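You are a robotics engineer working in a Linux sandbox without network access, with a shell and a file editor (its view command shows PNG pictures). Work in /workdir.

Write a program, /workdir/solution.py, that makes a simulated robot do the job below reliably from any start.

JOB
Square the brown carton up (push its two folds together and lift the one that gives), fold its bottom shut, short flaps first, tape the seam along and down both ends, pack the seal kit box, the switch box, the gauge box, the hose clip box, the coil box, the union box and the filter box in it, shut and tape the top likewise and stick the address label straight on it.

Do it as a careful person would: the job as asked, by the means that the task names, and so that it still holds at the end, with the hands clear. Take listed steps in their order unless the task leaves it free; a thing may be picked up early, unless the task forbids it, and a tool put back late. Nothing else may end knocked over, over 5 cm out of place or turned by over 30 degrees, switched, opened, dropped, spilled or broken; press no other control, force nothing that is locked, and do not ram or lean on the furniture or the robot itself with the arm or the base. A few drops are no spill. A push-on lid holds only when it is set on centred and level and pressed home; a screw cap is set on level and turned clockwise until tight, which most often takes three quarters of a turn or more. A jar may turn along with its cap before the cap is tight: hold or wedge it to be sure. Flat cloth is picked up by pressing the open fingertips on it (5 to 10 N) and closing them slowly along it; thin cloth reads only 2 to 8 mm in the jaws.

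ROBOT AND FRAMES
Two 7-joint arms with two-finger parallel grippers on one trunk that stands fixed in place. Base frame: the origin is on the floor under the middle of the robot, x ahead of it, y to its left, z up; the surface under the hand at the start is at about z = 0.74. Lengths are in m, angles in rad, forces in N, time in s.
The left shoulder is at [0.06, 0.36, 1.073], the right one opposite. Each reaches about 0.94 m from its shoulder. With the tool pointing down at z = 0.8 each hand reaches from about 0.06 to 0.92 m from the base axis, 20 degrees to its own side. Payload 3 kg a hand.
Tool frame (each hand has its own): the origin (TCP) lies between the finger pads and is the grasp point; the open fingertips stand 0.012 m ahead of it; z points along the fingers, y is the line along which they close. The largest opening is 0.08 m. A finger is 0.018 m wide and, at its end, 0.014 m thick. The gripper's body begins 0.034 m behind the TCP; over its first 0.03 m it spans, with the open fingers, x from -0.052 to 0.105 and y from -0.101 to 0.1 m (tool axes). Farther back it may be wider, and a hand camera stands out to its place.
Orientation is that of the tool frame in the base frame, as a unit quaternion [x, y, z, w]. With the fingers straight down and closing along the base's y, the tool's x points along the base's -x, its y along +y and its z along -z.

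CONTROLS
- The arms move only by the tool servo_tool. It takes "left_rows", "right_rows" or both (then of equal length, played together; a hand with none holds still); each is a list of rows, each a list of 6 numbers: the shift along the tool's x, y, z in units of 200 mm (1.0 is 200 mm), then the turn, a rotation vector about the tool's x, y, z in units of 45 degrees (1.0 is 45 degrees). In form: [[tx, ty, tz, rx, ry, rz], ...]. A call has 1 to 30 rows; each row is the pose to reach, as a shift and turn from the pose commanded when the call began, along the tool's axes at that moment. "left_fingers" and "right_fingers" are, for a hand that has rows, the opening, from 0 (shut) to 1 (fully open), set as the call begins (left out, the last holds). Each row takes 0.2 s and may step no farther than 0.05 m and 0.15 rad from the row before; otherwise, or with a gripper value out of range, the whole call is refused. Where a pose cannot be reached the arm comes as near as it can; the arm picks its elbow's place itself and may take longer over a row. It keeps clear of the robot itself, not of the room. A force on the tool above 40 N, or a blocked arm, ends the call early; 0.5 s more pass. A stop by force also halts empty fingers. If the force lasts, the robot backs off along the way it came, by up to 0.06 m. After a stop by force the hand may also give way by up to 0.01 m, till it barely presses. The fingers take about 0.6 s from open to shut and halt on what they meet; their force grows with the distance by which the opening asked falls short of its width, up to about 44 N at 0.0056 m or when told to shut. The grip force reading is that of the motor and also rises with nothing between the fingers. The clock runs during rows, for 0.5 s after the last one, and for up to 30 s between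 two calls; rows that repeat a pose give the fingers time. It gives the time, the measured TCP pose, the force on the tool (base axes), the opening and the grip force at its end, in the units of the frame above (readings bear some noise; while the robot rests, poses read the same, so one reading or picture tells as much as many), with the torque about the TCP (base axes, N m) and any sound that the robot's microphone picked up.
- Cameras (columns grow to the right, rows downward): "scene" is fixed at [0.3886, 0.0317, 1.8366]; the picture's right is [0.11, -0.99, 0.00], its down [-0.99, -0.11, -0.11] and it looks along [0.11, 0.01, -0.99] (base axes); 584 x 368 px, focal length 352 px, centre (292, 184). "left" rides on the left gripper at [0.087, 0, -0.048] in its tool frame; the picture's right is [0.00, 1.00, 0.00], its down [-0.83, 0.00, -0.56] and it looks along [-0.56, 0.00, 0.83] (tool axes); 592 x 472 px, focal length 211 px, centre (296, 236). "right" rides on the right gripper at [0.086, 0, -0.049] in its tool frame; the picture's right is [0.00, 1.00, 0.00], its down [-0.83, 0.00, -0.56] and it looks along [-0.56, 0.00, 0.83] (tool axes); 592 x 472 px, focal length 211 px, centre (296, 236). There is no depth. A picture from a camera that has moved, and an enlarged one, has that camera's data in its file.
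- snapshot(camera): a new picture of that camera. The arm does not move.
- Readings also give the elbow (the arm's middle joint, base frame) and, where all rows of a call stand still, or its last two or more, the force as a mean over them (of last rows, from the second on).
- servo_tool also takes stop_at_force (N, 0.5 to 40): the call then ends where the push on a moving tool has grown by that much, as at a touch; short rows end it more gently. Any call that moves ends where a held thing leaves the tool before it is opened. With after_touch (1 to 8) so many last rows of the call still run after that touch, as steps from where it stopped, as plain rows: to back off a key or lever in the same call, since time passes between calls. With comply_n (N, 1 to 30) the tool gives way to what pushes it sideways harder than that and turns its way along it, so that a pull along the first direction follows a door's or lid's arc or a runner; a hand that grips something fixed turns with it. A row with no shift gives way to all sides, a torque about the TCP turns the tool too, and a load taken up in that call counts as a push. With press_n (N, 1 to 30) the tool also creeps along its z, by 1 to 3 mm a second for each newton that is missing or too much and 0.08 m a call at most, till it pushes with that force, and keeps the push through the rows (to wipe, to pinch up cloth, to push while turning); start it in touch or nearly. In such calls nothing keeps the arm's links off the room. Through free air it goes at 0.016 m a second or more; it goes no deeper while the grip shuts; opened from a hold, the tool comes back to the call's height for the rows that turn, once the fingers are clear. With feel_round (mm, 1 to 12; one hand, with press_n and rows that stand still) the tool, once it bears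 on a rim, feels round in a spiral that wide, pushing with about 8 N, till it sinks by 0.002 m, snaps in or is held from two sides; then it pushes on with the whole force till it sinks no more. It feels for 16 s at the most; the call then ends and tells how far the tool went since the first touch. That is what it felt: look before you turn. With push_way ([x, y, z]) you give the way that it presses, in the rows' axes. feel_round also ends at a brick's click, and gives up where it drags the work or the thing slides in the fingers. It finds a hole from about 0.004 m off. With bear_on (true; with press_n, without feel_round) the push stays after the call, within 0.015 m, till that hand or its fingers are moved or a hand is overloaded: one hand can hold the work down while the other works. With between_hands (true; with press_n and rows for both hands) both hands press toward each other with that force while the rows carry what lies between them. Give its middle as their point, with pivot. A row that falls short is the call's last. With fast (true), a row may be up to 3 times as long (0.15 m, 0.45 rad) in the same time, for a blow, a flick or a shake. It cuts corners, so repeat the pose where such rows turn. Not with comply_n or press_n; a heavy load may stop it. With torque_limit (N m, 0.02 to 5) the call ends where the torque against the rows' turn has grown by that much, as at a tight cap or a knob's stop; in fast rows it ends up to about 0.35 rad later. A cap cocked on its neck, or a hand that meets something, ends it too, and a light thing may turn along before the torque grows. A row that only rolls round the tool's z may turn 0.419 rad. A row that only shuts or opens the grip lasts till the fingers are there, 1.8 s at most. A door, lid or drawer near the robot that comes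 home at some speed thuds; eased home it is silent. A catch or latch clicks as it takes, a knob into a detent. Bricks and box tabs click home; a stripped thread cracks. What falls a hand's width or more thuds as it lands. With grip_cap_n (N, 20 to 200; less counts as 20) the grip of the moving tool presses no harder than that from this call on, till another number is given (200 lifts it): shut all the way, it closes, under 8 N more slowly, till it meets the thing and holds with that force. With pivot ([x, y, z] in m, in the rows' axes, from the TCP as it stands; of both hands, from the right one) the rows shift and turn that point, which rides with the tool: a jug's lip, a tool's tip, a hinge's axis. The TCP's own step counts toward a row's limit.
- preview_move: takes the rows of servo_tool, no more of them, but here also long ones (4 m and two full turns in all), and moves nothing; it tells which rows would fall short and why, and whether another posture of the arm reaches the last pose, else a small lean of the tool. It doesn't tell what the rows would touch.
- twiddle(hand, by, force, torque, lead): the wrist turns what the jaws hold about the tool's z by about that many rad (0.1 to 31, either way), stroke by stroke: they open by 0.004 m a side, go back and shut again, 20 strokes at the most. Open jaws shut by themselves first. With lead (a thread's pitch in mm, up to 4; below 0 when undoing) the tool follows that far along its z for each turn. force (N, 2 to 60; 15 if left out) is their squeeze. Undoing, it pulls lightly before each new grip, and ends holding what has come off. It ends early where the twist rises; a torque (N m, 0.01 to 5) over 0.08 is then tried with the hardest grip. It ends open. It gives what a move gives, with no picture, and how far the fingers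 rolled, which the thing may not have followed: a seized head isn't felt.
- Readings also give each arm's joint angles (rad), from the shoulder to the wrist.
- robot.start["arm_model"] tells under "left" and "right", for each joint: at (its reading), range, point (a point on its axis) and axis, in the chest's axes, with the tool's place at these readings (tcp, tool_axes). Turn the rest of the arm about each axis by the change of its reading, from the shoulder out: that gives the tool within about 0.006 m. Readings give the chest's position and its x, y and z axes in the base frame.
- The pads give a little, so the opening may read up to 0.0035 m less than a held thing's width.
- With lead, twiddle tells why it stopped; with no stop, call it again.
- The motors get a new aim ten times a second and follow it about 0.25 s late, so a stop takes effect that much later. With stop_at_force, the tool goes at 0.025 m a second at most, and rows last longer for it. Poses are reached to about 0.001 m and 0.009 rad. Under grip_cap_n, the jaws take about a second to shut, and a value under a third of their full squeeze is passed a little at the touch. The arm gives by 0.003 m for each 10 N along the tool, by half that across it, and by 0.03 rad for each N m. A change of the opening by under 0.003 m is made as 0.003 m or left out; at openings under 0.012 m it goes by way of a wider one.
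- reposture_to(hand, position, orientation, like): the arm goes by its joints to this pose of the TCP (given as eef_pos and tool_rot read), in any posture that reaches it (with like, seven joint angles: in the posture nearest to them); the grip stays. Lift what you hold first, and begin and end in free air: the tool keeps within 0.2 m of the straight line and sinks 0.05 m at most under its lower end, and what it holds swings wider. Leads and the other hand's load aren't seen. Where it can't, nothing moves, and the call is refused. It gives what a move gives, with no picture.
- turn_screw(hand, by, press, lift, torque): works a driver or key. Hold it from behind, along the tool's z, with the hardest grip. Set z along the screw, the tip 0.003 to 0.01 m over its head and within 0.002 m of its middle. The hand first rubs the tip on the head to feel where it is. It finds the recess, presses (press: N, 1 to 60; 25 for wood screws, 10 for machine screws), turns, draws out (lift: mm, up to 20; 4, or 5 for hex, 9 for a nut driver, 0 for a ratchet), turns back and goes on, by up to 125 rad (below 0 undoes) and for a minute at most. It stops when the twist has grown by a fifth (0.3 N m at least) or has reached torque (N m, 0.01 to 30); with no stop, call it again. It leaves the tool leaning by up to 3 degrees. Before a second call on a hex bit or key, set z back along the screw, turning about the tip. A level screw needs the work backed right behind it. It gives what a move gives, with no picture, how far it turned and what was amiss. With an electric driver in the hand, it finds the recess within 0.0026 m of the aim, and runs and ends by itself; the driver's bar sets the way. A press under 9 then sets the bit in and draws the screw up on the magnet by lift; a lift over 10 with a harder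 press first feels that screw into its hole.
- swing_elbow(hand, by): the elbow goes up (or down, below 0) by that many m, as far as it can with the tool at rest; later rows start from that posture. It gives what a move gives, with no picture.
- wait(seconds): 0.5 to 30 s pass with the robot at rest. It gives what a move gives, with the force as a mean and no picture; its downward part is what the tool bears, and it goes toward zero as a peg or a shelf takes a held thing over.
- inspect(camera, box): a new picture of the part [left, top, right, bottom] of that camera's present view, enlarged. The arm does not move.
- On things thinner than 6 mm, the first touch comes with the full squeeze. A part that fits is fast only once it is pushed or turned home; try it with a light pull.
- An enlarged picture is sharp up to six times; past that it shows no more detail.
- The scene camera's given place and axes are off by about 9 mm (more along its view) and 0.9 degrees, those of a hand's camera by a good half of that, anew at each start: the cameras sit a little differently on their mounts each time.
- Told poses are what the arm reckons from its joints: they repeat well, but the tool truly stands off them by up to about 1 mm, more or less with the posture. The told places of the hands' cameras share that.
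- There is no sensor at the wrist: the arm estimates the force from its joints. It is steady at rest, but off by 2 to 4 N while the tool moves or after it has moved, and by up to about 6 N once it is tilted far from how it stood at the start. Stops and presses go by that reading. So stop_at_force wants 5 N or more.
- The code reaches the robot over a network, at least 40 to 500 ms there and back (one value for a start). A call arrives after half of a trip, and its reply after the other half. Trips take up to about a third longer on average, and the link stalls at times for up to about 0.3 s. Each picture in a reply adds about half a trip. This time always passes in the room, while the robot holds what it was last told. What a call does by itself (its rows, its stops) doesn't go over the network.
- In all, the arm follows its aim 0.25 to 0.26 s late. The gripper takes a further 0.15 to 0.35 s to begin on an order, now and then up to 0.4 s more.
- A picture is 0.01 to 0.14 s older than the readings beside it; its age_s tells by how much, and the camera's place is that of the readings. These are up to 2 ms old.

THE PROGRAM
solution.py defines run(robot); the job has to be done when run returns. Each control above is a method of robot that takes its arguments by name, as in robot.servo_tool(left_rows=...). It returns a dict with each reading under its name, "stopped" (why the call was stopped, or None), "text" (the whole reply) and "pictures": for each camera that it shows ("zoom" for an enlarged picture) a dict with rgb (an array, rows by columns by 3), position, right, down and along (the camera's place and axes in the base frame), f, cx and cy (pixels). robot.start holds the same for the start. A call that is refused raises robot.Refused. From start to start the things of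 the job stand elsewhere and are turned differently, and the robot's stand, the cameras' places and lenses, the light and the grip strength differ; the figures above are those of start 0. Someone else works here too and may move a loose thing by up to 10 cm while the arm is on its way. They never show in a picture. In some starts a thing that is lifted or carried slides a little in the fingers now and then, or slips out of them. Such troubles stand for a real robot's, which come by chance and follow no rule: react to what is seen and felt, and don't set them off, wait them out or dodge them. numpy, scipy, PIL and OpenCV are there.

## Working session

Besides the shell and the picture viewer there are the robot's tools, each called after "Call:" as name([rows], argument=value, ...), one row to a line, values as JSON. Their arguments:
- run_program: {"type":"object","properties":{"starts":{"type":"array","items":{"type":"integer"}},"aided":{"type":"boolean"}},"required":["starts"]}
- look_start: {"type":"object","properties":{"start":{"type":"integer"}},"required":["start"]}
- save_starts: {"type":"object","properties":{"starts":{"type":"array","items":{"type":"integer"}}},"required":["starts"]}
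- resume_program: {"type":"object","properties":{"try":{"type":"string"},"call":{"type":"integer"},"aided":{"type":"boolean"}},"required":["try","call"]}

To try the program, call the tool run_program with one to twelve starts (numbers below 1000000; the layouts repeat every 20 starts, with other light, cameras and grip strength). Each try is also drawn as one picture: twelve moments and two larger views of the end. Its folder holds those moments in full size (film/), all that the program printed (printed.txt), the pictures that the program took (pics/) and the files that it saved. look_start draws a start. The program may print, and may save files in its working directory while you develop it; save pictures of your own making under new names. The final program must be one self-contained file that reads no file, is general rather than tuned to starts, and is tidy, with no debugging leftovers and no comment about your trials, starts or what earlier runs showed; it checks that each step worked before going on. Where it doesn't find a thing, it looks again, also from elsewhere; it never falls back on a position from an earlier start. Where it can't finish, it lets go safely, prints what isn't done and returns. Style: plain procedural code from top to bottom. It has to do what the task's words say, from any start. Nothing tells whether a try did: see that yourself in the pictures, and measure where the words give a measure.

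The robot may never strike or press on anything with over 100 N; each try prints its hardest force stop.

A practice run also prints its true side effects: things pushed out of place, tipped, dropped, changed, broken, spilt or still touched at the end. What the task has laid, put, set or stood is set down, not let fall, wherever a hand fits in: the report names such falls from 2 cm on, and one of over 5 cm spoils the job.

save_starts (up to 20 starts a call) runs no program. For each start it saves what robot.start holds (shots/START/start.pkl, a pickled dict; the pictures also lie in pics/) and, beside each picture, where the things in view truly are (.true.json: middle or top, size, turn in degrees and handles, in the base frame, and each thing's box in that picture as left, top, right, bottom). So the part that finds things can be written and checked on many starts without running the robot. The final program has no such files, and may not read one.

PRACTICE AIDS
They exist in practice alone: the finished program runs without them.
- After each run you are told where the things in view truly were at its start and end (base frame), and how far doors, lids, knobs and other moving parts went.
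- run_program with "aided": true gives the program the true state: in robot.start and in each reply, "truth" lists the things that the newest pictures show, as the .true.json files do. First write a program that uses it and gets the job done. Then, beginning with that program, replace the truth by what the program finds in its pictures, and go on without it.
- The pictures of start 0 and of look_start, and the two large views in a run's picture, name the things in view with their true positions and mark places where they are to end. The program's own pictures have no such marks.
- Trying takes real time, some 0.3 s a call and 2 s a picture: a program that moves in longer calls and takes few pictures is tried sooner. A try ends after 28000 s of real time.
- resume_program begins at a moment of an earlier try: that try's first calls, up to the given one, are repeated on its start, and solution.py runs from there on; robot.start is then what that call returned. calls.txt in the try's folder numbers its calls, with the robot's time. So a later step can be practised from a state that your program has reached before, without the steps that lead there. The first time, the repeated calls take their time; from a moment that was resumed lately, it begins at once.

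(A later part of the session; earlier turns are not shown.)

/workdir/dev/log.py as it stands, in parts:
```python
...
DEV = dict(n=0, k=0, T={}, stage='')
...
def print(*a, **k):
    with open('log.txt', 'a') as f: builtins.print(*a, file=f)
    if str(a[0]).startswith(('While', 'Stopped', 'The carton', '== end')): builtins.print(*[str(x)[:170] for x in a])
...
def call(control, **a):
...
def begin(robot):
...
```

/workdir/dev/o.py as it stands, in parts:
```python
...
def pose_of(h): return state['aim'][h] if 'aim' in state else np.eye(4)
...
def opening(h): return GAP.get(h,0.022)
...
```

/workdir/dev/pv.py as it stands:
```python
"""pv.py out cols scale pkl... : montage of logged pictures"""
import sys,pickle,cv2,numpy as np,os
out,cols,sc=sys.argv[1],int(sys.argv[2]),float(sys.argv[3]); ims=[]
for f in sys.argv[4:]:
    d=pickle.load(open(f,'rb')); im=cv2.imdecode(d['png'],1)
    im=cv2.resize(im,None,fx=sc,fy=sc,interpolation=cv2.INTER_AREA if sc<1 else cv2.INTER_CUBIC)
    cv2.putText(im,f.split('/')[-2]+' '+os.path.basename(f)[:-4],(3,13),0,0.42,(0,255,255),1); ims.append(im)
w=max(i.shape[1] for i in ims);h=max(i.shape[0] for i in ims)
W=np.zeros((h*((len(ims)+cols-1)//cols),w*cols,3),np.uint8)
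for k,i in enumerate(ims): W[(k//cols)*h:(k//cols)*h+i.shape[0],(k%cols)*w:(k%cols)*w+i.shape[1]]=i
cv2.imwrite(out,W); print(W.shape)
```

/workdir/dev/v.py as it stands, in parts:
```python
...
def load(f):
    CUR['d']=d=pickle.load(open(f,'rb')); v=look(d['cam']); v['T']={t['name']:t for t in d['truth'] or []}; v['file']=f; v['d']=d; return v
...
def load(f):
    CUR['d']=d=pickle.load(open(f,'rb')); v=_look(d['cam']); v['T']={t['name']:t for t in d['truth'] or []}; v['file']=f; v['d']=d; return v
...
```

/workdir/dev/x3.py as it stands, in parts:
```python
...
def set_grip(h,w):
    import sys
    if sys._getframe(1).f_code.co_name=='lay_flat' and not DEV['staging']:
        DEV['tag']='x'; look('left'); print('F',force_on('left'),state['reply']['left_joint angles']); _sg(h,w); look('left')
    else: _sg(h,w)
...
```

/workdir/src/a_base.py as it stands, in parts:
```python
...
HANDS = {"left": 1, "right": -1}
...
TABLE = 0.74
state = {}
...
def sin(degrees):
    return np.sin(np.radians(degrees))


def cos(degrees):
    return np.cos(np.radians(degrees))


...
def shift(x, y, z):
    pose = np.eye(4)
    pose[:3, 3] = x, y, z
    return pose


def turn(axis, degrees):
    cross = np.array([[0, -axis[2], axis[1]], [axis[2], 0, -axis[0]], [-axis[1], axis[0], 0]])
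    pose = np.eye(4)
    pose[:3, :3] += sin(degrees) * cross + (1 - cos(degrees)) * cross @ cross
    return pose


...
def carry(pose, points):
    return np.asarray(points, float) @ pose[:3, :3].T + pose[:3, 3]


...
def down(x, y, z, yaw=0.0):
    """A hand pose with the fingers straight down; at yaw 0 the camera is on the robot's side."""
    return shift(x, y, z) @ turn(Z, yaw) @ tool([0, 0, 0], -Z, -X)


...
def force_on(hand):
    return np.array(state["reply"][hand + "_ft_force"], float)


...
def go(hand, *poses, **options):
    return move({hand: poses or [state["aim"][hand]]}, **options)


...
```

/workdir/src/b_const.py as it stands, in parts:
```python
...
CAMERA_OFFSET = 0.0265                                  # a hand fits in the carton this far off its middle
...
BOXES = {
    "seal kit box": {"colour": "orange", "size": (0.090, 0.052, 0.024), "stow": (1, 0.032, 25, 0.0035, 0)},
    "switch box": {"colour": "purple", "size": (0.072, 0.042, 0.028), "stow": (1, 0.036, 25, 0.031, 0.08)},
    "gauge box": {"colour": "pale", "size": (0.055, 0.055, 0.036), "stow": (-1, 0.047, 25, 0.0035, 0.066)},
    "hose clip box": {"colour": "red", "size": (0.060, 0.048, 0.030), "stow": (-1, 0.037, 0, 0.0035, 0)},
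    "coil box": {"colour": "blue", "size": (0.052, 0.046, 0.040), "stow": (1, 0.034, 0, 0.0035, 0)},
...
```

View /tmp/a.png

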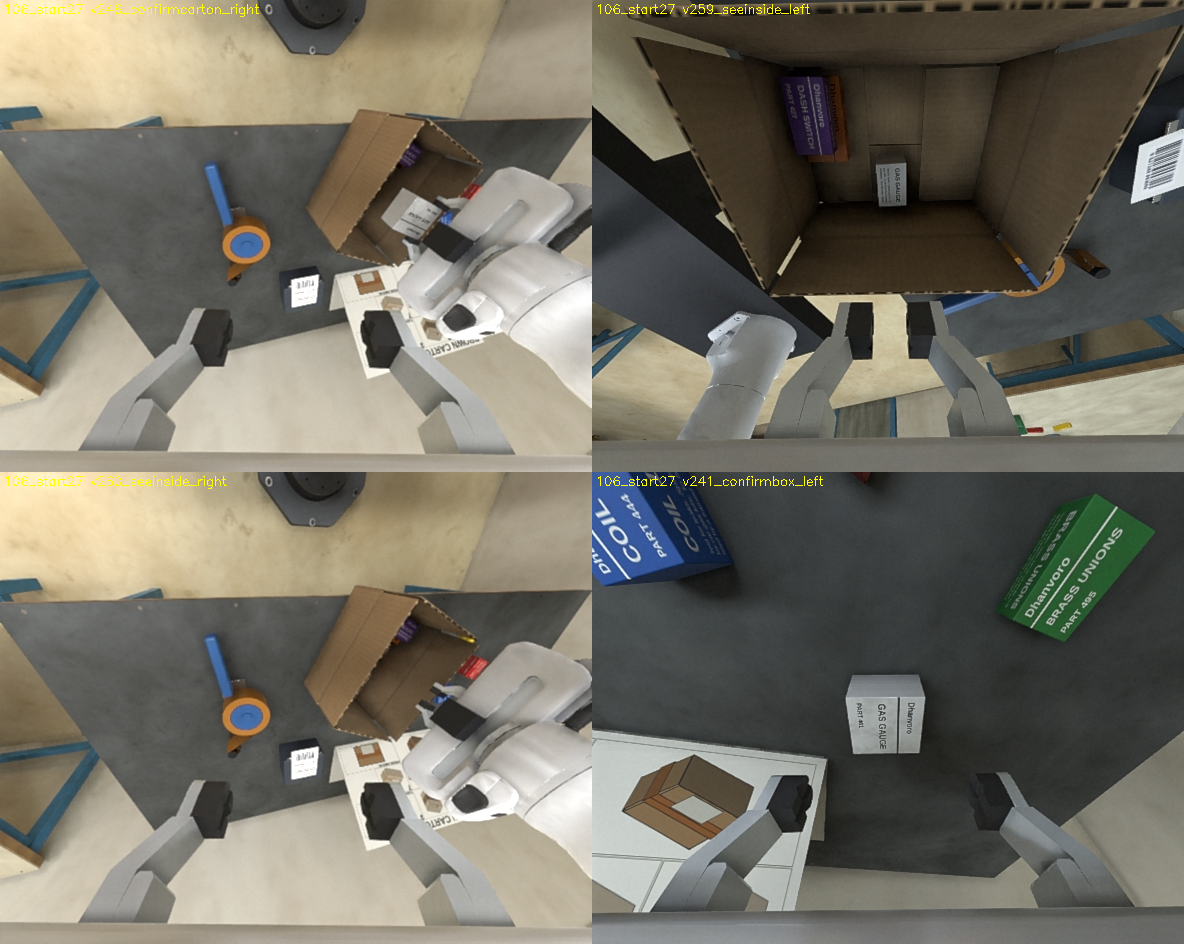

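```bash
cd /workdir; cat > /tmp/z.py <<'E'
import pickle,cv2,numpy as np,glob,sys
ims=[]
for f in ['runs/106_start27/v246_confirmcarton_right.pkl']+[sorted(glob.glob(f'runs/106_start{k}/v2*_confirmcarton_right.pkl'))[2] for k in (20,25)]:
    d=pickle.load(open(f,'rb')); im=cv2.imdecode(d['png'],1)
    print(f, d.keys())
    ims.append(cv2.resize(im[130:310,330:510],None,fx=2.4,fy=2.4,interpolation=cv2.INTER_CUBIC))
    for t in d['truth'] if isinstance(d['truth'],list) else []:
        if 'gauge' in str(t.get('name')): print(t)
cv2.imwrite('/tmp/a.png',np.hstack(ims))
E
python3 /tmp/z.py; grep -n "gauge" runs/106_start27/log.txt | head; cat dev/log.py
```

```text
runs/106_start27/v246_confirmcarton_right.pkl dict_keys(['position', 'right', 'down', 'along', 'f', 'cx', 'cy', 'age_s', 'png', 'truth', 'cam', 'zoom', 'tag', 'stage', 'k', 'hands', 'gaps', 't', 'n'])
{'name': 'gauge box', 'centre': [0.519, -0.137, 0.972], 'size': [0.055, 0.055, 0.036], 'yaw': -117.0, 'tilt': 6, 'foot_top_z': [0.951, 0.993]}
runs/106_start20/v286_confirmcarton_right.pkl dict_keys(['position', 'right', 'down', 'along', 'f', 'cx', 'cy', 'age_s', 'png', 'truth', 'cam', 'zoom', 'tag', 'stage', 'k', 'hands', 'gaps', 't', 'n'])
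{'name': 'gauge box', 'centre': [0.402, -0.19, 0.765], 'size': [0.055, 0.055, 0.036], 'yaw': 164.0, 'tilt': 0, 'foot_top_z': [0.747, 0.783]}
runs/106_start25/v236_confirmcarton_right.pkl dict_keys(['position', 'right', 'down', 'along', 'f', 'cx', 'cy', 'age_s', 'png', 'truth', 'cam', 'zoom', 'tag', 'stage', 'k', 'hands', 'gaps', 't', 'n'])
{'name': 'gauge box', 'centre': [0.53, 0.219, 0.758], 'size': [0.055, 0.055, 0.036], 'yaw': 173.0, 'tilt': 0, 'foot_top_z': [0.74, 0.776]}
27:     gauge box [ 0.794  0.352 11.21 ] err [0.3 3.4] 0.2
29:While trying to pack the gauge box: stopped in row 3 (left hand): the force on the tool passed its limit at 56 N (the readings are from after the stop); the commanded pose is now the measured one.


# ================= DEV logging
import pickle, base64, traceback
DEV = dict(n=0, k=0, T={}, stage='')
import builtins
def print(*a, **k):
    with open('log.txt', 'a') as f: builtins.print(*a, file=f)
    if str(a[0]).startswith(('While', 'Stopped', 'The carton', '== end')): builtins.print(*[str(x)[:170] for x in a])
np.set_printoptions(precision=3, suppress=True, linewidth=200)
_call = call
def call(control, **a):
    DEV['n'] += 1
    try:
        r = _call(control, **a)
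    except Failed as e:
        DEV['n'] -= 1
        print('      REFUSED', control, a.get('hand'), np.round(a.get('position', [0]), 3), str(e)[25:300])
        raise
    snd = [v for k, v in r.items() if 'sound' in k and v]
    if r.get('stopped') or snd:
        print('      call %d t=%.0f %s: %s %s' % (DEV['n'], r['t'], control, (r['stopped'] or '')[:100], snd or ''), 'L', r['left_eef_pos'], r['left_ft_force'], 'R', r['right_eef_pos'], r['right_ft_force'])
    if 'fell short' in r['text'] or 'falls short' in r['text']:
        print('      call %d' % DEV['n'], [l for l in r['text'].split('\n') if 'short' in l][:2])
    for h in HANDS:
        f = np.linalg.norm(r.get(h + '_ft_force', 0))
        if f > 27: print('      call %d force %s %.0f at' % (DEV['n'], h, f), r[h + '_eef_pos'])
    if r.get('pictures'):
        for cam, pic in r['pictures'].items():
            d = {k: v for k, v in pic.items() if k != 'rgb'}
            src = a.get('camera')
            d.update(png=cv2.imencode('.png', pic['rgb'][..., ::-1])[1], truth=r.get('truth'), cam=src, zoom=cam == 'zoom', tag=DEV.get('tag'), stage=DEV['stage'], k=DEV['k'],
                     hands={h: pose_of(h) for h in HANDS}, gaps={h: opening(h) for h in HANDS}, t=state['reply']['t'], n=DEV['n'])
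            pickle.dump(d, open('v%03d_%s_%s.pkl' % (DEV['n'], DEV.get('tag'), src), 'wb'))
        DEV['T'].update({t['name']: t for t in r.get('truth') or []})
    return r

def _tagged(name, after=None):
    f = globals()[name]
    def g(*a, **k):
        old = DEV.get('tag'); DEV['tag'] = name.replace('_', '')
        try:
            r = f(*a, **k)
            if after: after(r, *a)
            return r
        finally: DEV['tag'] = old
    globals()[name] = g
def _truth(name):
    return next((t for t in state['reply'].get('truth') or [] if t['name'] == name), None)
def _err(pose, name, period=90):
    t = DEV['T'].get(name)
    if t is None: return ''
    c = t['handles'][0] if 'gun' in name else t['centre']
    return 'err %s %.1f' % (np.round(1000 * (pose[:2, 3] - c[:2]), 1), wrap(yaw_of(pose) - t['yaw'], period))
def _carton_note(r, *a):
    print('    carton', r, np.array(place_of(state['carton'])), 'rack %.1f' % state['rack'], np.round(state['flaps']), 'share %.2f' % DEV['share'], _err(state['carton'], 'brown carton'))
_fit_carton = fit_carton
def fit_carton(lie, places, views):
    r = _fit_carton(lie, places, views); DEV['share'] = max(r[1], DEV['share'] if DEV.get('share_n') == DEV['n'] else 0); DEV['share_n'] = DEV['n']
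    if len(places) > 1: print('      wide search', lie, '%.2f' % r[1])
    return r
_follow = follow_carton
def follow_carton(views):
    r = _follow(views); d = apart(r, state['carton'])
    if d[0] > 0.004 or d[1] > 0.03: print('      follow', DEV['n'], 'moved %.1f mm %.1f deg' % (1000 * d[0], np.degrees(d[1])))
    return r
_tagged('see_carton', _carton_note)
_tagged('confirm_box', lambda r, n: print('    ', n, np.array(place_of(r)), _err(r, n)))
_tagged('confirm_gun', lambda r: print('     gun', np.array(place_of(state['gun'])), _err(state['gun'], 'blue tape gun', 360)))
_tagged('confirm_label', lambda r: print('     label', np.array(place_of(state['label'])), _err(state['label'], 'address label')))
_tagged('see_label_on_carton', lambda r: print('     label on carton', r, np.array(place_of(np.linalg.inv(state['carton']) @ state['label']))))
_tagged('see_gun_tilt', lambda r: abs(state['gun tilt']) > 2.5 and print('     gun tilt %.1f' % state['gun tilt']))
_tagged('take_gun', lambda r: print('     grip', state['reply']['right_grasp_force'], 'left q', state['reply']['left_joint angles']))
_tagged('see_tape', lambda r, rim: print('     tape', r))
_tagged('see_inside', lambda r, n: r or print('     not inside', n))
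_tagged('choose_spot', lambda r: print('    table', state['edge'], state['side'], state['leaflet'], 'spot', state['spot']))
for _n in ('calibrate', 'see_boxes', 'see_gun', 'see_label', 'confirm_carton'): _tagged(_n)

_move1 = move
def move(paths, **k):
    try: return _move1(paths, **k)
    except Failed as e:
        if 'short' in str(e): print('      call', DEV['n'], 'ASTRAY', *[(h, pose_of(h)[:3, 3], paths[h][-1][:3, 3], state['reply'][h + '_joint angles']) for h in paths])
        raise

def _wrap_stage(i, name, fn):
    def stage():
        if i < DEV.get('from', 0): return
        if i > DEV.get('upto', 99): raise SystemExit
        DEV['stage'] = i; DEV['tag'] = 'stage'
        print('== stage %d %s: call %d t=%.0f' % (i, name, DEV['n'], state['reply']['t']))
        pickle.dump(dict(n=DEV['n'], state={k: v for k, v in state.items() if k not in ('robot', 'reply')}), open('state%d.pkl' % i, 'wb'))
        fn()
    return name, stage
STAGES[:] = [_wrap_stage(i, *s) for i, s in enumerate(STAGES)]
_begin = begin
def begin(robot):
    if RESUME:
        saved = pickle.loads(base64.b64decode(RESUME[1]))
        state.update(saved['state'], robot=robot, reply=robot.start)
        state.setdefault('sizes',{n:b['size'] for n,b in BOXES.items()})
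        DEV.update(n=saved['n']); DEV['from'] = RESUME[0]
    else:
        _begin(robot)
    DEV['upto'] = UPTO
_back_off = back_off
def back_off():
    e = __import__('sys').exc_info()[1]
    if e is not None and not isinstance(e, (Failed, GivenUp)): traceback.print_exc(file=__import__('sys').stdout)
    _back_off()
_run = run
def run(robot):
    try: _run(robot)
    except SystemExit: pass
    print('== end: call %d t=%.0f' % (DEV['n'], state['reply']['t']))
```

View /tmp/a.png

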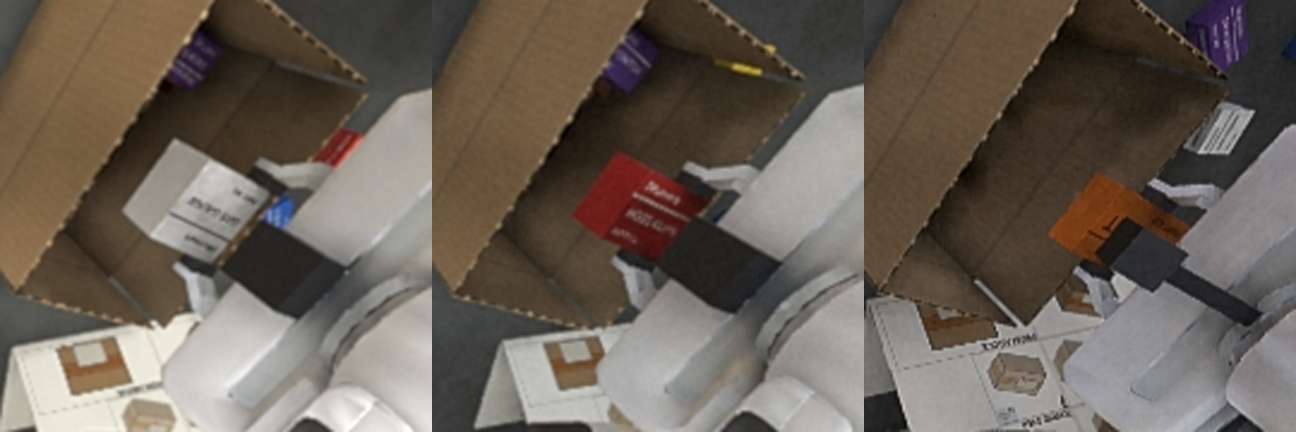

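```bash
cd /workdir; cat > /tmp/z.py <<'E'
import pickle,cv2,numpy as np,glob,sys
np.set_printoptions(precision=1,suppress=True)
for run in sorted(glob.glob('runs/10[56]_start*')):
  out=[]
  for f in sorted(glob.glob(run+'/v*_confirmcarton_right.pkl')):
    d=pickle.load(open(f,'rb'))
    if d['stage']!=7: continue
    H=d['hands']['left']
    for t in d['truth']:
        if 'box' in t['name'] and t['centre'][2]>0.9:
            c=np.linalg.inv(H)@np.r_[t['centre'],1]
            out.append('%s(%d %d t%d)'%(t['name'][:2],1000*c[0],1000*(c[2]-t['size'][2]/2),t['tilt']))
  print(run[5:],' '.join(out))
E
python3 /tmp/z.py; grep -h "left the tool" runs/10[3-6]*/log.txt | grep "call" | sed 's/.*L \[/[/' | cut -c1-28 | tr '\n' ' '
```

```text
105_start21 se(-1 1 t0) sw(-9 0 t0) ga(-18 0 t0) ho(-9 0 t0) co(-8 0 t0) un(-8 0 t0) fi(-6 0 t1)
105_start23 se(-6 0 t0) sw(-8 0 t1) ga(-22 0 t1) ho(-9 0 t0) co(-9 0 t0) un(-6 0 t0) fi(-8 0 t0)
105_start24 se(-5 0 t1) sw(-7 0 t0) ga(-20 0 t0) ho(-13 0 t0) co(-5 0 t0) un(-4 0 t0) fi(-7 0 t0)
105_start32 se(-2 0 t0) sw(-6 1 t0) ga(-21 0 t0) ho(-11 0 t0) co(-2 0 t0) un(-2 0 t1) fi(-8 0 t1)
105_start34 se(-5 0 t1) sw(-10 0 t0) ga(-21 0 t0) ho(-10 1 t0) co(-7 0 t0) un(-8 0 t1) fi(-8 0 t0)
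105_start39 se(-4 0 t0) sw(-8 0 t0) ga(-19 0 t0) ho(-8 0 t0) co(-5 0 t0) un(-6 0 t0)
106_start20 se(-5 0 t1) sw(-9 0 t1) ga(-22 0 t0) ho(-11 0 t0) co(-4 0 t1) un(-6 0 t0) fi(-7 1 t3)
106_start22 se(-6 1 t2) sw(-9 0 t1) ga(-20 0 t0) ho(-11 -1 t1) co(-7 0 t0) un(-9 -1 t0) fi(-7 0 t0)
106_start25 se(-5 0 t0) sw(-10 0 t0) ga(-22 0 t0) ho(-11 0 t0) co(-8 0 t0) un(-5 0 t0) fi(-10 0 t0)
106_start27 se(-4 0 t0) sw(-7 0 t0) ga(-18 3 t6) ho(-11 0 t0) ho(-5 2 t3) ho(-10 0 t1) ho(-8 0 t0) ho(-9 0 t0) ho(-9 0 t1)
106_start30 se(-5 0 t1) sw(-7 0 t1) ga(-23 0 t0) ho(-12 0 t0) co(-9 0 t1) un(-9 -1 t0) fi(-9 1 t0)
106_start31 se(-5 1 t0) sw(-9 0 t1) ga(-23 0 t0) ho(-8 0 t1) co(-8 0 t0) un(-6 0 t0) fi(-6 0 t0)
106_start38 se(-5 0 t0) sw(-7 0 t0) ga(-19 0 t0) ho(-9 0 t0) co(-6 0 t0) un(-4 0 t0) fi(-6 0 t1)
106_start39 se(-2 0 t0) sw(-8 0 t0) ga(-19 0 t0) ho(-7 0 t1) co(-5 0 t0) un(-4 0 t0) fi(-7 0 t0)
[0.4355, 0.0353, 0.9205] [-0 [0.5389, 0.1718, 0.8403] [-1 [0.6395, 0.0817, 0.8547] [-0 [0.6914, -0.0274, 0.9763] [1 [0.5982, 0.2043, 0.8407] [0. [0.5652, 0.0658, 0.9887] [-1 
```

```bash
cd /workdir; cat dev/build.py; ls dev; cat dev/x2.py | head -30; sed -n '/^def solve_arm/,$p' src/a_base.py
```

```text
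"""build.py [final] [truth] [from=RUN:STAGE] [upto=N]"""
import sys,base64,glob,os
a=sys.argv[1:]; opt=dict(x.split('=') for x in a if '=' in x)
R=lambda f:open('/workdir/'+f).read()
parts=['src/a_base.py','src/b_const.py','src/c_steps.py']+(['dev/hooks.py'] if 'truth' in a else ['src/d1_fit.py','src/d2_see.py'])+['src/e_job.py']
s=''.join(map(R,parts))
if 'final' not in a:
    res=None
    if 'from' in opt:
        run,st=opt['from'].split(':'); f=glob.glob('/workdir/runs/%s/state%s.pkl'%(run if '_' in run else run+'_*',st))[0]
        import pickle; print('resume',os.path.basename(os.path.dirname(f)),'call',pickle.load(open(f,'rb'))['n'])
        res=(int(st),base64.b64encode(open(f,'rb').read()).decode())
    s+='\nRESUME=%r\nUPTO=%s\n'%(res,opt.get('upto',99))+R('dev/log.py')
    if 'extra' in opt: s+=R('dev/'+opt['extra']+'.py')
open('/workdir/solution.py','w').write(s); compile(s,'solution.py','exec')
body.py
brief.sh
build.py
collect.py
dry.py
ed.py
far.py
grid.py
gunlog.py
hooks.py
inhand.py
kin.py
kinlib.py
lab.py
lab2.py
lab3.py
lab4.py
layouts.py
lg.sh
lib0.py
loc.py
log.py
mk.sh
mont.py
o.py
off.py
p1.py
p10.py
p11.py
p12.py
p13.py
p14.py
p15.py
p16.py
p17.py
p18.py
p19.py
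p2.py
p20.py
p21.py
p22.py
p3.py
p4.py
p5.py
p6.py
p7.py
p8.py
p9.py
peek.py
pv.py
sq.py
sq2.py
steps.py
sw.py
sw2.py
tab.py
tip.py
tour.py
tp.py
tri.py
truth20.pkl
v.py
x1.py
x2.py
x3.py

VARIANTS = [(0.03, [(0.008, 0), (0.022, 0.012)], 0.055, 0), (0.045, [(0.008, 0), (0.022, 0.012)], 0.060, 0), (0.06, [(0.008, 0), (0.022, 0.012)], 0.064, 0), (0.075, [(0.014, 0), (0.017, 0.012)], 0.067, 0.010)]
_rt = run_tape
def run_tape(c, rim):
    global FAR_DEPTH, FAR_PUSH, GUN_GRIP, SLIDE
    FAR_DEPTH, FAR_PUSH, GUN_GRIP, SLIDE = VARIANTS.pop(0); print('VARIANT', FAR_DEPTH, FAR_PUSH, GUN_GRIP, SLIDE)
    _rt(c, rim)
_tg = take_gun
def take_gun():
    global GUN_GRIP
    g = GUN_GRIP
    if SLIDE: GUN_GRIP = 0.060
    _tg(); GUN_GRIP = g
_st = see_tape
def see_tape(rim): return _st(rim) and not VARIANTS
_go2 = go
def go(hand, *poses, **o):
    r = _go2(hand, *poses, **o)
    if hand == 'right' and holds('right') and 'gun home' in state and o.get('step') in ([0.02], [0.004, 0.004, 0.006]):
        Ci = np.linalg.inv(state['carton']); DEV['tag'] = 'x'
        off = np.linalg.inv(shift(ROLLER[0] - GUN_GRIP, -ROLLER[1], 0) @ turn(Y, -state["gun tilt"]))
        t = {t['name']: t for t in call('snapshot', camera='right')['truth']}.get('blue tape gun')
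        print('   roller', 1000 * ((Ci @ pose_of('right') @ off)[:3, 3] - [0.135, 0, BOTTOM_RIM + CARD]),
                      'F', Ci[:3, :3] @ force_on('right'), 'Tq', Ci[:3, :3] @ state['reply']['right_wrist_torque'], opening('right'), t and 1000 * carry(np.linalg.inv(pose_of('right')), t['handles'][0]))
    return r
def solve_arm(hand, goal, joints, rounds, pull):
    """Joint angles near the given ones that reach a pose, and how much room they leave (below 0: none)."""
    low, high = state["arms"][hand]["range"].T
    for remaining in range(rounds, -1, -1):
        pose, slopes, _ = arm_chain(hand, joints)
        error = np.r_[goal[:3, 3] - pose[:3, 3], 0.3 * pose[:3, :3] @ twist(pose, goal)]
        if not remaining:
            break
        inverse = slopes.T @ np.linalg.inv(slopes @ slopes.T + 1e-4 * np.eye(6))
        change = inverse @ error
        if remaining > 3:
            strain = 3 * ((2 * joints - low - high) / (high - low)) ** 5 + joints * np.eye(7)[2]
            change -= pull * (np.eye(7) - inverse @ slopes) @ strain
        joints = np.clip(joints + change / max(1, np.abs(change).max() / 0.3), low, high)
    room = min(np.minimum(joints - low, high - joints).min(), 5 * np.linalg.svd(slopes)[1][-1], 0.45)
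    return joints, room if np.linalg.norm(error) < 0.003 else -np.linalg.norm(error)


def plan_posture(hand, path, over=None):
    """The posture at the first pose of a path that leaves the joints most room all along it.

    For a flat reach over a block, postures with the wrist turned over are tried too, and the wrist has to clear it.
    """
    seeds = [[0.3, 0.3, 0, 2, forearm, 1.2, roll] for forearm in (0, 1.5, -1.5) for roll in (-2.5, -0.8, 1.0)]
    if over:
        seeds += [[1.2, 1.2, -1.15, 1.9, 2.5, 0.6, -3], [0, 0.7, 0.1, 1.9, -2.2, 0.5, 0.9], [1, 1.2, -1, 2, 0, -0.2, -0.5]]
    best, tried = (-9.0, -9.0, None), []
    for seed in seeds:
        first, room = solve_arm(hand, path[0], np.array(seed, float), 30, 0.02 if over else 0.15)
        if room < 0 or any(np.abs(first - other).max() < 0.3 for other in tried):
            continue
        tried.append(first)
        joints = first
        for start, end in zip(path, path[1:]):
            distance, angle = apart(start, end)
            for part in steps(0, 1, 1 + int(max(distance / 0.1, angle / 0.4))):
                joints, here = solve_arm(hand, blend(start, end, part), joints, 5, 0.1)
                room = min(room, here, 10 * (clearance([arm_chain(hand, joints)[2]], [over]) - 0.085) if over else 1)
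        merit = room - 0.04 * abs(first[2]) - 0.02 * abs(first[4]) - 0.01 * abs(first[6] + 0.8)
        if merit > best[0]:
            best = merit, room, first
    return best[1:]


def travel(hand, *path, over=None):
    """Swing the arm through free air to the first pose of a path, in a posture that suits the rest."""
    joints = plan_posture(hand, path, over)[1]
    if joints is None:
        raise Failed(f"the {hand} arm cannot reach its place")
    quaternion = Rotation.from_matrix(path[0][:3, :3]).as_quat()
    stopped = call("reposture_to", hand=hand, position=path[0][:3, 3].tolist(),
                   orientation=quaternion.tolist(), like=joints.tolist())["stopped"]
    state["aim"][hand] = pose_of(hand)
    if stopped:
        raise Failed(stopped)


def rest_pose(hand):
    """Where a hand waits: high beside the work, with the carton in its camera's view."""
    x, y = state["spot"]
    return shift(x - 0.09, y + 0.27 * HANDS[hand], TABLE + 0.42) @ turn(X, -15 * HANDS[hand]) @ down(0, 0, 0)


def visit(hand, pose):
    distance, angle = apart(pose_of(hand), pose)
    if distance > 0.012 or angle > 0.06:
        travel(hand, pose)


def park(*hands):
    for hand in hands or HANDS:
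        visit(hand, rest_pose(hand))


def begin(robot):
    start = robot.start
    chest = tool(start["chest position"], start["chest axes"][2], start["chest axes"][0])
    arms = {hand: {key: np.array(value, float) for key, value in model.items()}
            for hand, model in start["arm_model"].items()}
    for model in arms.values():
        model["axis"] /= np.linalg.norm(model["axis"], axis=1, keepdims=True)
    state.clear()
    state.update(robot=robot, reply=start, chest=chest, arms=arms, spot=(0.5, -0.1), greys={},
                 boxes=dict.fromkeys(BOXES), sizes={name: box["size"] for name, box in BOXES.items()},
                 grips=dict.fromkeys(HANDS, 1.0), mounts=dict.fromkeys(HANDS, np.eye(4)))
    state["aim"] = {hand: pose_of(hand) for hand in HANDS}
```

```bash
cd /workdir; cat src/d1_fit.py; cat dev/v.py
```

```text
# ---------------------------------------------------------------- pictures

# Hue, its spread and the least saturation, once the table's grey has been made neutral.
COLOURS = {"card": (30, 6, 0.27), "tape": (29, 7, 0.57), "orange": (21, 6, 0.55), "purple": (267, 22, 0.2),
           "red": (0, 12, 0.4), "blue": (220, 16, 0.38), "green": (125, 35, 0.22), "yellow": (49, 9, 0.5)}


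def project(view, points):
    local = carry(view["back"], points)
    return view["f"] * local[..., :2] / np.maximum(local[..., 2:], 0.02) + view["centre"]


def on_level(view, pixel, height):
    """The point at a given height that a pixel shows."""
    camera = np.linalg.inv(view["back"])
    ray = camera[:3, :3] @ np.r_[(pixel - view["centre"]) / view["f"], 1]
    return camera[:3, 3] + ray * (height - camera[2, 3]) / min(ray[2], -0.01)


def sample(image, pixels):
    """The picture's values at an array of pixels, and 0 outside it."""
    pixels = np.atleast_3d(pixels).astype(np.float32)
    return cv2.remap(image, pixels, None, cv2.INTER_LINEAR, borderValue=0)


def silhouette(view, parts):
    """A mask of what convex parts, each given by its corners, cover in a picture."""
    mask = np.zeros(view["rgb"].shape[:2], np.uint8)
    for part in parts:
        corners = np.clip(16 * project(view, part), -1e6, 1e6).astype(np.int32)
        cv2.fillConvexPoly(mask, cv2.convexHull(corners), 1, cv2.LINE_8, 4)
    return mask


def table_grey(rgb):
    pixels = rgb[120:280, 100:500].reshape(-1, 3)
    grey = pixels[pixels.min(axis=1) > 0.7 * pixels.max(axis=1)]
    return np.median(grey[grey.sum(axis=1) <= np.percentile(grey.sum(axis=1), 60)], axis=0)


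def look(hand):
    """A picture from a hand's camera, with its colours balanced and the hand itself masked out."""
    picture = call("snapshot", camera=hand)["pictures"][hand]
    rgb = cv2.GaussianBlur(picture["rgb"].astype(np.float32), (0, 0), 0.7)
    if hand not in state["greys"]:
        state["greys"][hand] = table_grey(rgb)
    camera = tool(picture["position"], picture["along"], picture["right"]) @ state["mounts"][hand]
    view = {"hand": hand, "back": np.linalg.inv(camera), "f": picture["f"], "maps": {},
            "centre": np.array([picture["cx"], picture["cy"]]) - 0.5, "rgb": rgb / state["greys"][hand]}
    view["hsv"] = cv2.cvtColor(view["rgb"], cv2.COLOR_RGB2HSV)
    fingers = [[[x, side * (opening(hand) / 2 + y), z] for x in (-0.016, 0.017)
                for y, z in ((-0.006, 0.018), (0.021, 0.018), (-0.004, -0.04), (0.05, -0.04))] for side in (1, -1)]
    view["free"] = 1.0 - silhouette(view, carry(pose_of(hand), fingers)).astype(np.float32)
    view["free"][int(picture["cy"] + 0.6 * picture["f"]):] = 0
    return view


def likeness(view, colours):
    """For each pixel, from 1 (has one of these colours) to -1 (has none); 0 where the hand hides it."""
    if colours not in view["maps"]:
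        hue, saturation, value = cv2.split(view["hsv"])
        margins = []
        for colour in colours.split():
            if colour in COLOURS:
                middle, spread, least = COLOURS[colour]
                margins.append(np.minimum(3 - 3 * np.abs(wrap(hue - middle)) / spread, 20 * (saturation - least)))
            elif colour == "pale":
                around = cv2.medianBlur(np.clip(100 * value, 25, 125).astype(np.uint8), 151) / 100
                margins.append(np.minimum(20 * (0.2 - saturation), 5 * value / around - 6))
            else:
                bright = {"white": 4 * (value - 1.5), "dark": 5 * (1.5 - value), "grey": 1}[colour]
                margins.append(np.minimum(20 * (0.2 - saturation), bright))
        view["maps"][colours] = (np.clip(np.max(margins, axis=0), -1, 1) * view["free"]).astype(np.float32)
    return view["maps"][colours]


def blobs(view, colours, height, depth):
    """The middles of the larger patches of a colour, taken to lie at a height over the table's front part."""
    region = cuboid(np.eye(4), (state["edge"] - 0.03, -0.85, height), (depth, state["side"] + 0.03, height))
    mask = (likeness(view, colours) > 0) * silhouette(view, [region])
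    _, _, stats, middles = cv2.connectedComponentsWithStats(cv2.morphologyEx(mask, cv2.MORPH_CLOSE, np.ones((3, 3))))
    found = []
    for index in np.argsort(-stats[:, 4]):
        point = on_level(view, middles[index], height)
        span = stats[index, 2:4].max() * carry(view["back"], point)[2] / view["f"]
        if index and stats[index, 4] > 25 and 0.015 < span < 0.22:
            found.append(point[:2])
    return found[:8]


# ---------------------------------------------------------------- fitting shapes to pictures
# A model turns a list of values, and the view it is wanted for, into convex parts.

def overlap(model, values, views, colours):
    total = 0.0
    for view in views:
        mask = silhouette(view, model(values, view))
        total += cv2.mean(likeness(view, colours), mask)[0] * cv2.countNonZero(mask)
    return total


def search(model, starts, strides, views, colours):
    """From the best of some starting values, step toward those whose outline covers most of the colour."""
    best, values = max(((overlap(model, start, views, colours), np.array(start, float)) for start in starts),
                       key=lambda pair: pair[0])
    moves = [sign * row for row in np.diag(strides) if row.any() for sign in (1, -1)]
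    for scale in (1, 0.5, 0.25, 0.12):
        for _ in range(12):
            before = best
            for step in moves:
                score = overlap(model, values + scale * step, views, colours)
                if score > best:
                    best, values = score, values + scale * step
            if best == before:
                break
    return values


def outline(view, parts):
    """Places along the outline of the parts: weights on their corners, and outward directions in the picture."""
    corners = [project(view, part).astype(np.float32) for part in parts]
    first = np.cumsum([0] + [len(part) for part in parts])
    hulls = [cv2.convexHull(points, returnPoints=False)[:, 0] for points in corners]
    pixels, weights, normals = np.vstack(corners), [], []
    for offset, hull in zip(first, hulls):
        for start, end in zip(offset + hull, offset + np.roll(hull, -1)):
            side = pixels[end] - pixels[start]
            count = int(min(np.linalg.norm(side) / 3, 60))
            row = np.zeros((count, len(pixels)))
            row[:, end] = (np.arange(count) + 0.5) / max(count, 1)
            row[:, start] = 1 - row[:, end]
            weights.append(row)
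            normals += [unit([side[1], -side[0]])] * count if count else []
    weights, normals = np.vstack(weights), np.reshape(normals, (-1, 2))
    places, keep = project(view, weights @ np.vstack(parts)), np.ones(len(weights), bool)
    for points, hull in zip(corners, hulls):
        sides = np.roll(points[hull], -1, axis=0) - points[hull]
        for beyond in (0.2, 3):
            offsets = (places + beyond * normals)[:, None] - points[hull]
            keep &= (sides[:, 0] * offsets[..., 1] - sides[:, 1] * offsets[..., 0] <= 0).any(axis=1)
    return weights[keep], normals[keep]


def match_edges(view, parts, colours, reach):
    """For the places on an outline, the nearest sharp edge where the colour ends; and how many could be seen."""
    weights, normals = outline(view, parts)
    if not len(weights):
        return weights, normals, normals, 0
    offsets = np.arange(-reach - 3, reach + 3.1, 0.5)
    places = project(view, weights @ np.vstack(parts))
    rays = places[:, None] + offsets[:, None] * normals[:, None]
    rgb, like = sample(view["rgb"], rays), sample(likeness(view, colours), rays)
    slope = np.linalg.norm(rgb[:, 2:] - rgb[:, :-2], axis=2)
    left, here, right = slope[:, 4:-6], slope[:, 5:-5], slope[:, 6:-4]
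    fitting = (like[:, :-12] + like[:, 2:-10] > 0.3) & (like[:, 12:] < -0.3) & (here >= left) & (here > right)
    strength = np.where(fitting, here / (1 + (offsets[6:-6] / reach) ** 2), 0)
    rows, best = np.arange(len(weights)), strength.argmax(axis=1)
    left, here, right = left[rows, best], here[rows, best], right[rows, best]
    distance = offsets[6:-6][best] + 0.25 * (right - left) / np.maximum(2 * here - left - right, 1e-6)
    seen = sample(view["free"], rays).min(axis=1) > 0.9
    found = seen & (strength[rows, best] > 0.04)
    return weights[found], normals[found], (places + distance[:, None] * normals)[found], seen.sum()


def edge_misses(view, parts, weights, normals, edges):
    return ((project(view, weights @ np.vstack(parts)) - edges) * normals).sum(axis=1)


def edge_share(views, parts, colours):
    """The share of the outline that lies on an edge of the colour."""
    hits, seen = 0, 0
    for view in views:
        *match, count = match_edges(view, parts, colours, 2)
        hits, seen = hits + (np.abs(edge_misses(view, parts, *match)) < 1.4).sum(), seen + count
    return hits / max(seen, 20)


def refine(model, values, spreads, views, colours, reaches=(4, 2)):
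    """Fit the values to the edges in the pictures; each value is expected within about its spread."""
    def misses(change):
        return np.concatenate([0.5 * change] + [edge_misses(view, model(values + spreads * change, view), *match[:3])
                                                for view, match in zip(views, matches)])

    values, spreads, change = np.array(values, float), np.array(spreads, float), np.zeros(len(values))
    for reach in reaches:
        matches = [match_edges(view, model(values + spreads * change, view), colours, reach) for view in views]
        change = least_squares(misses, change, loss="soft_l1", f_scale=0.4, max_nfev=15).x
    values = values + spreads * change
    return values, edge_share(views, model(values, views[0]), colours)


# ---------------------------------------------------------------- the shapes of the things

def cuboid(pose, low, high):
    return carry(pose, [[x, y, z] for x in (low[0], high[0]) for y in (low[1], high[1]) for z in (low[2], high[2])])


def disc(pose, middle, radius, heights):
    return carry(pose, [[middle[0] + radius * cos(angle), middle[1] + radius * sin(angle), z]
                        for angle in range(0, 360, 18) for z in heights])


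def carton_shape(lie, values):
    """Walls and flaps, from x, y, yaw, the angle between the walls, and the angles of the four upper flaps."""
    x, y, yaw, rack, *flaps = values
    side = 0.085 * np.array([cos(rack), sin(rack), 0])
    body = ground(x, y, yaw) @ {
        "lying": tool([0, -side[0], TABLE + CARD + side[1]], -X, -Y),
        "bottom up": shift(0, 0, BOTTOM_RIM - 0.0505),
        "on end": tool([0, 0, TABLE + HALF_LONG + CARD], -X, Z) @ turn(Z, 90 - rack),
        "upright": shift(0, 0, TOP_RIM - 0.0505)}[lie]
    parts = []
    for index, flap in enumerate(flaps):
        sign, long = 1 - 2 * (index % 2), index > 1
        middle, half, rim = (side, HALF_LONG, 0.0505) if long else (HALF_LONG * X, 0.085, 0.047)
        wall = body @ shift(*(sign * middle)) @ turn(Z, 90 - 90 * sign + (0 if long else rack - 180))
        parts.append(cuboid(wall, (-half, 0, -rim), (half, CARD, rim)))
        for end, angle in ((1, flap), (-1, 0 if lie in ("lying", "bottom up") else 90)):
            hinge = wall @ shift(0, CARD / 2, end * rim) @ turn(X, end * min(angle, 90))
            parts.append(cuboid(hinge, (SLOT - half, -CARD / 2, 0), (half - SLOT, CARD / 2, end * (0.0855 if long else 0.0845))))
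    return parts


def box_shape(size, values, floor=TABLE):
    half = np.array(size) / 2
    return [cuboid(raised(ground(*values), floor + half[2]), -half, half)]


def gun_shape(values, view=None):
    gun = raised(ground(*values), TABLE)
    return [cuboid(gun, (-0.058, -0.011, 0.0143), (0.068, 0.011, 0.0437)), disc(gun, ROLL, ROLL_RADIUS, (0.005, 0.053))]


def label_shape(values, height):
    return box_shape((0.114, 0.076, 0.0002), values, height)
"""offline harness: exec the sources, feed logged pictures"""
import pickle,types,time,sys,json,glob,os
os.chdir('/workdir')
for f in ('a_base','b_const','c_steps','d1_fit','d2_see','e_job'):
    if os.path.exists('src/%s.py'%f): exec(compile(open('src/%s.py'%f).read(),f,'exec'))
np.set_printoptions(precision=4,suppress=True,linewidth=190)
def reset():
    begin(types.SimpleNamespace(start=pickle.load(open('/workdir/shots/6/start.pkl','rb'))))
    state.update(greys={},mounts={h:np.eye(4) for h in HANDS},edge=0.25,side=0.6)
reset()
CUR={}
def call(control,**a):
    d=CUR['d']; return {'pictures':{d['cam']:{**d,'rgb':cv2.imdecode(d['png'],1)[...,::-1]}}}
def pose_of(h): return CUR['d']['hands'][h] if CUR else np.eye(4)
def opening(h): return CUR['d']['gaps'][h]
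def load(f):
    CUR['d']=d=pickle.load(open(f,'rb')); v=look(d['cam']); v['T']={t['name']:t for t in d['truth'] or []}; v['file']=f; v['d']=d; return v
def files(run,pat='*'): return [f for f in sorted(glob.glob('runs/%s/v*_%s_*.pkl'%(run,pat))) if 'scene' not in f]
def draw(view,parts=None,colours=None,reach=3,sc=2,im=None):
    if im is None:
        im=np.clip(view['rgb'][...,::-1]*62*(0.6+0.4*view['free'][...,None]),0,255).astype(np.uint8)
        im=cv2.resize(im,None,fx=sc,fy=sc,interpolation=cv2.INTER_CUBIC)
        cv2.putText(im,'/'.join(view['file'].split('/')[-2:])[:-4],(3,13),0,0.45,(0,255,255),1)
    if parts is not None:
        w,n=outline(view,parts)
        P=lambda p:tuple(int(x) for x in np.round((p+0.5)*sc-0.5))
        for p in project(view,w@np.vstack(parts)): cv2.circle(im,P(p),1,(0,0,255),-1)
        if colours:
            for p in match_edges(view,parts,colours,reach)[2]: cv2.circle(im,P(p),1,(0,255,0),-1)
    return im
def show(ims,cols=2,sc=1,out='/tmp/m.png'):
    w=max(i.shape[1] for i in ims);h=max(i.shape[0] for i in ims)
    W=np.zeros((h*((len(ims)+cols-1)//cols),w*cols,3),np.uint8)
    for k,i in enumerate(ims): W[(k//cols)*h:(k//cols)*h+i.shape[0],(k%cols)*w:(k%cols)*w+i.shape[1]]=i
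    cv2.imwrite(out,cv2.resize(W,None,fx=sc,fy=sc,interpolation=cv2.INTER_AREA))
sys.path.insert(0,'/workdir/dev')
from layouts import things as layout_things
def replay(run):
    """make look() consume the logged pictures of a run in order"""
    global look,travel,views_round
    reset(); Q=files(run); seen=[]
    def lk(hand):
        f=Q.pop(0); v=load(f); assert v['hand']==hand,(f,hand); seen.append(v); return v
    def vr(hand,point,yaws,height):
        out=[]
        while Q and 'viewsround' in Q[0] and hand in Q[0] and len(out)<len(yaws): out.append(lk(hand))
        return out
    look=lk; travel=lambda *a,**k:None; views_round=vr
    return seen
_look=look
def load(f):
    CUR['d']=d=pickle.load(open(f,'rb')); v=_look(d['cam']); v['T']={t['name']:t for t in d['truth'] or []}; v['file']=f; v['d']=d; return v
def calibrated(run):
    """calibrate from a run's logged views; returns the mounts"""
    reset(); F=[f for f in files(run) if any(t in f for t in ('survey','calib','overview','viewsround'))]
    F=[f for f in F if int(os.path.basename(f)[1:4])<=22]
    V=[load(f) for f in F]
    def mount(v): return shift(*v[:3])@turn(X,v[3])@turn(Y,v[4])@turn(Z,v[5])
    flat=lambda v,w=None:carton_shape('lying',[*v[:3],FLAT_RACK,0,0,0,0])
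    def model(v,w):
        m=mount(v[3:9] if w['hand']=='left' else v[9:15]); return carry(np.linalg.inv(m@w['back'])@w['back'],flat(v))
    p=search(flat,[[x,y,a] for x in(.4,.5,.6,.7) for y in(-.2,-.1,0,.1) for a in(-25,0,25)],(.03,.03,8),V[:2],'card')
    v,q=refine(model,[*p]+[0]*12,[0.02,0.02,5]+2*([0.005]*3+[0.5]*3),V,'card',(10,5,2,2))
    state['mounts']={'left':mount(v[3:9]),'right':mount(v[9:])}; state['carton']=ground(*v[:3])
    see_table([load(f) for f in F[:2]])
```

```bash
cd /workdir; cat > dev/x4.py <<'E'

def note(tag):
    DEV['tag'] = tag
    T = {t['name']: t for t in call('snapshot', camera='left')['truth']}; t = T.get('gauge box'); Ci = np.linalg.inv(state['carton'])
    print(tag, 'tcp', 1000 * ((Ci @ pose_of('left'))[:3, 3] - TABLE * Z), 'w %.1f' % (1000 * opening('left')), force_on('left'), t and (1000 * (carry(Ci, t['centre']) - TABLE * Z), t['tilt'], t['foot_top_z']))
def run(robot):
    begin(robot); state['aim'] = {h: pose_of(h) for h in HANDS}; state['grips']['left'] = 0
    name = 'gauge box'
    (length, width, height), (lane, _, lean, support, push) = BOXES[name]["size"], BOXES[name]["stow"]
    def at(x, z, tilt=0):
        return state["carton"] @ shift(x, lane * CAMERA_OFFSET, z) @ turn(Y, tilt) @ down(0, 0, 0, 90 * lane)
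    x = -0.031
    low = max(TABLE + 0.033 + 0.002 * bool(lean), TABLE + support + height * cos(lean) + width / 2 * sin(lean) + 0.002)
    note('a')
    go("left", at(0, TABLE + 0.16), at(x, low + 0.05, lean), at(x, low + 0.015, lean), at(x, low, lean), step=[0.03, 0.012, 0.02, 0.004])
    note('b')
    set_grip("left", width + 0.012); note('c')
    go("left", at(x + 0.02 * sin(lean), low + 0.025, lean), step=0.01); note('d')
    go("left", at(0.003, TABLE + support + height + 0.025), step=0.02); note('e')
E
python3 dev/build.py from=106_start27:7 extra=x4
```

```text
resume 106_start27 call 201
```

Call:
resume_program(try="106_start27", call=246, aided=true)

```text
start 27: the program ran to its end; ended at 602 s after 9 calls; force stops 0; side effects: pk gauge is still touched; picture: runs/107_start27/film.png
truly, at the start (base frame, m): brown carton middle [0.61, 0.035, 0.742], turned -90.0 degrees; seal kit box middle [0.517, 0.361, 0.752], turned 54.0 degrees; brown carton inside top [0.565, 0.035, 0.828], turned -90.0 degrees; switch box middle [0.808, 0.252, 0.754], turned 173.0 degrees; gauge box middle [0.794, 0.349, 0.758], turned 11.0 degrees; hose clip box middle [0.794, 0.027, 0.755], turned -22.0 degrees; coil box middle [0.695, 0.207, 0.76], turned -157.0 degrees; union box middle [0.68, 0.434, 0.753], turned 171.0 degrees; filter box middle [0.552, 0.209, 0.759], turned -67.0 degrees; address label middle [0.84, -0.25, 0.815], turned -90.0 degrees; brown carton back bottom flap middle [0.516, -0.135, 0.752], turned to 0.0 degrees (shut 90.0, open 0.0); brown carton front bottom flap middle [0.516, 0.035, 0.742], turned to 0.0 degrees (shut 90.0, open 0.0); brown carton right bottom flap middle [0.52, -0.17, 0.745], turned to -0.0 degrees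 (shut 90.0, open 0.0); brown carton left bottom flap middle [0.52, 0.07, 0.749], turned to 0.0 degrees (shut 90.0, open 0.0); brown carton back wall middle [0.61, -0.135, 0.752], turned to 178.0 degrees (shut 90.0, open 0.0); brown carton left wall middle [0.61, 0.07, 0.749], turned to 2.0 degrees (shut 90.0, open 0.0)
truly, at the end (base frame, m): brown carton middle [0.586, -0.027, 0.793], turned -26.0 degrees; seal kit box middle [0.483, -0.039, 0.759], turned -117.0 degrees; brown carton inside top [0.547, -0.105, 0.748], turned -26.0 degrees; switch box middle [0.48, -0.03, 0.785], turned -118.0 degrees; gauge box middle [0.499, -0.127, 0.774], turned -116.0 degrees; hose clip box middle [0.624, 0.302, 0.755], turned -22.0 degrees; coil box middle [0.695, 0.207, 0.76], turned -157.0 degrees; union box middle [0.68, 0.434, 0.753], turned 171.0 degrees; filter box middle [0.552, 0.209, 0.759], turned -67.0 degrees; address label middle [0.84, -0.25, 0.815], turned -90.0 degrees; brown carton back wall middle [0.51, -0.184, 0.792], turned to 90.8 degrees (shut 90.0, open 0.0); brown carton back bottom flap middle [0.529, -0.145, 0.742], turned to 89.9 degrees (shut 90.0, open 0.0); brown carton back top flap middle [0.51, -0.183, 0.886], turned to 0.6 degrees (shut 90.0, open 0.0); brown carton front bottom flap middle [0.566, -0.066, 0.742], turned to 90.1 degrees (shut 90.0, open 0.0); brown carton left bottom flap middle [0.478, -0.07, 0.746], turned to 89.9 degrees (shut 90.0, open 0.0); brown carton right bottom flap middle [0.618, -0.141, 0.746], turned to 89.9 degrees (shut 90.0, open 0.0)
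truly, parts that move: brown carton back bottom flap turns from 90 (shut) to 0 (open) degrees: 0 at the start, -0.1 to 90.3 on the way, 89.9 at the end; brown carton front bottom flap turns from 90 (shut) to 0 (open) degrees: 0 at the start, -0.1 to 90.3 on the way, 90.1 at the end; brown carton right bottom flap turns from 90 (shut) to 0 (open) degrees: -0 at the start, -0 to 145.4 on the way, 89.9 at the end; brown carton left bottom flap turns from 90 (shut) to 0 (open) degrees: 0 at the start, 0 to 149.4 on the way, 89.9 at the end; brown carton back wall turns from 90 (shut) to 0 (open) degrees: 178 at the start, 45.5 to 178 on the way, 90.8 at the end; brown carton left wall turns from 90 (shut) to 0 (open) degrees: 2 at the start, 2 to 90.4 on the way, 89.2 at the end; brown carton left top flap turns from 90 (shut) to 0 (open) degrees: 0 at the start, 0 to 0 on the way, 0 at the end; brown carton front top flap turns from 90 (shut) to 0 (open) degrees: 0 at the start, -0.1 to 0.8 on the way, 0 at the end
```

```bash
cd /workdir; cat runs/107_start27/log.txt; python3 dev/pv.py /tmp/a.png 3 0.7 runs/107_start27/v*.pkl
```

```text
a tcp [ -2.075 -25.591 253.2  ] w 54.6 [-2.3 -1.5 -1.1] (array([ -1.784, -43.345, 232.   ]), 6, [0.951, 0.993])
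b tcp [-29.712 -26.701  54.3  ] w 54.6 [-1.3 -0.6  7.6] (array([-38.9  , -45.183,  36.   ]), 26, [0.745, 0.806])
c tcp [-29.175 -26.656  54.7  ] w 67.5 [-1.3  0.8  0.3] (array([-35.773, -42.496,  34.   ]), 35, [0.743, 0.804])
d tcp [-23.003 -26.916  74.6  ] w 67.5 [-1.8 -0.3 -0.7] (array([-35.773, -42.496,  34.   ]), 35, [0.743, 0.804])
e tcp [  2.31  -27.866  75.8  ] w 68.5 [-7.9  5.2 21.8] (array([-25.038, -43.823,  34.   ]), 35, [0.743, 0.804])
(660, 1242, 3)
```

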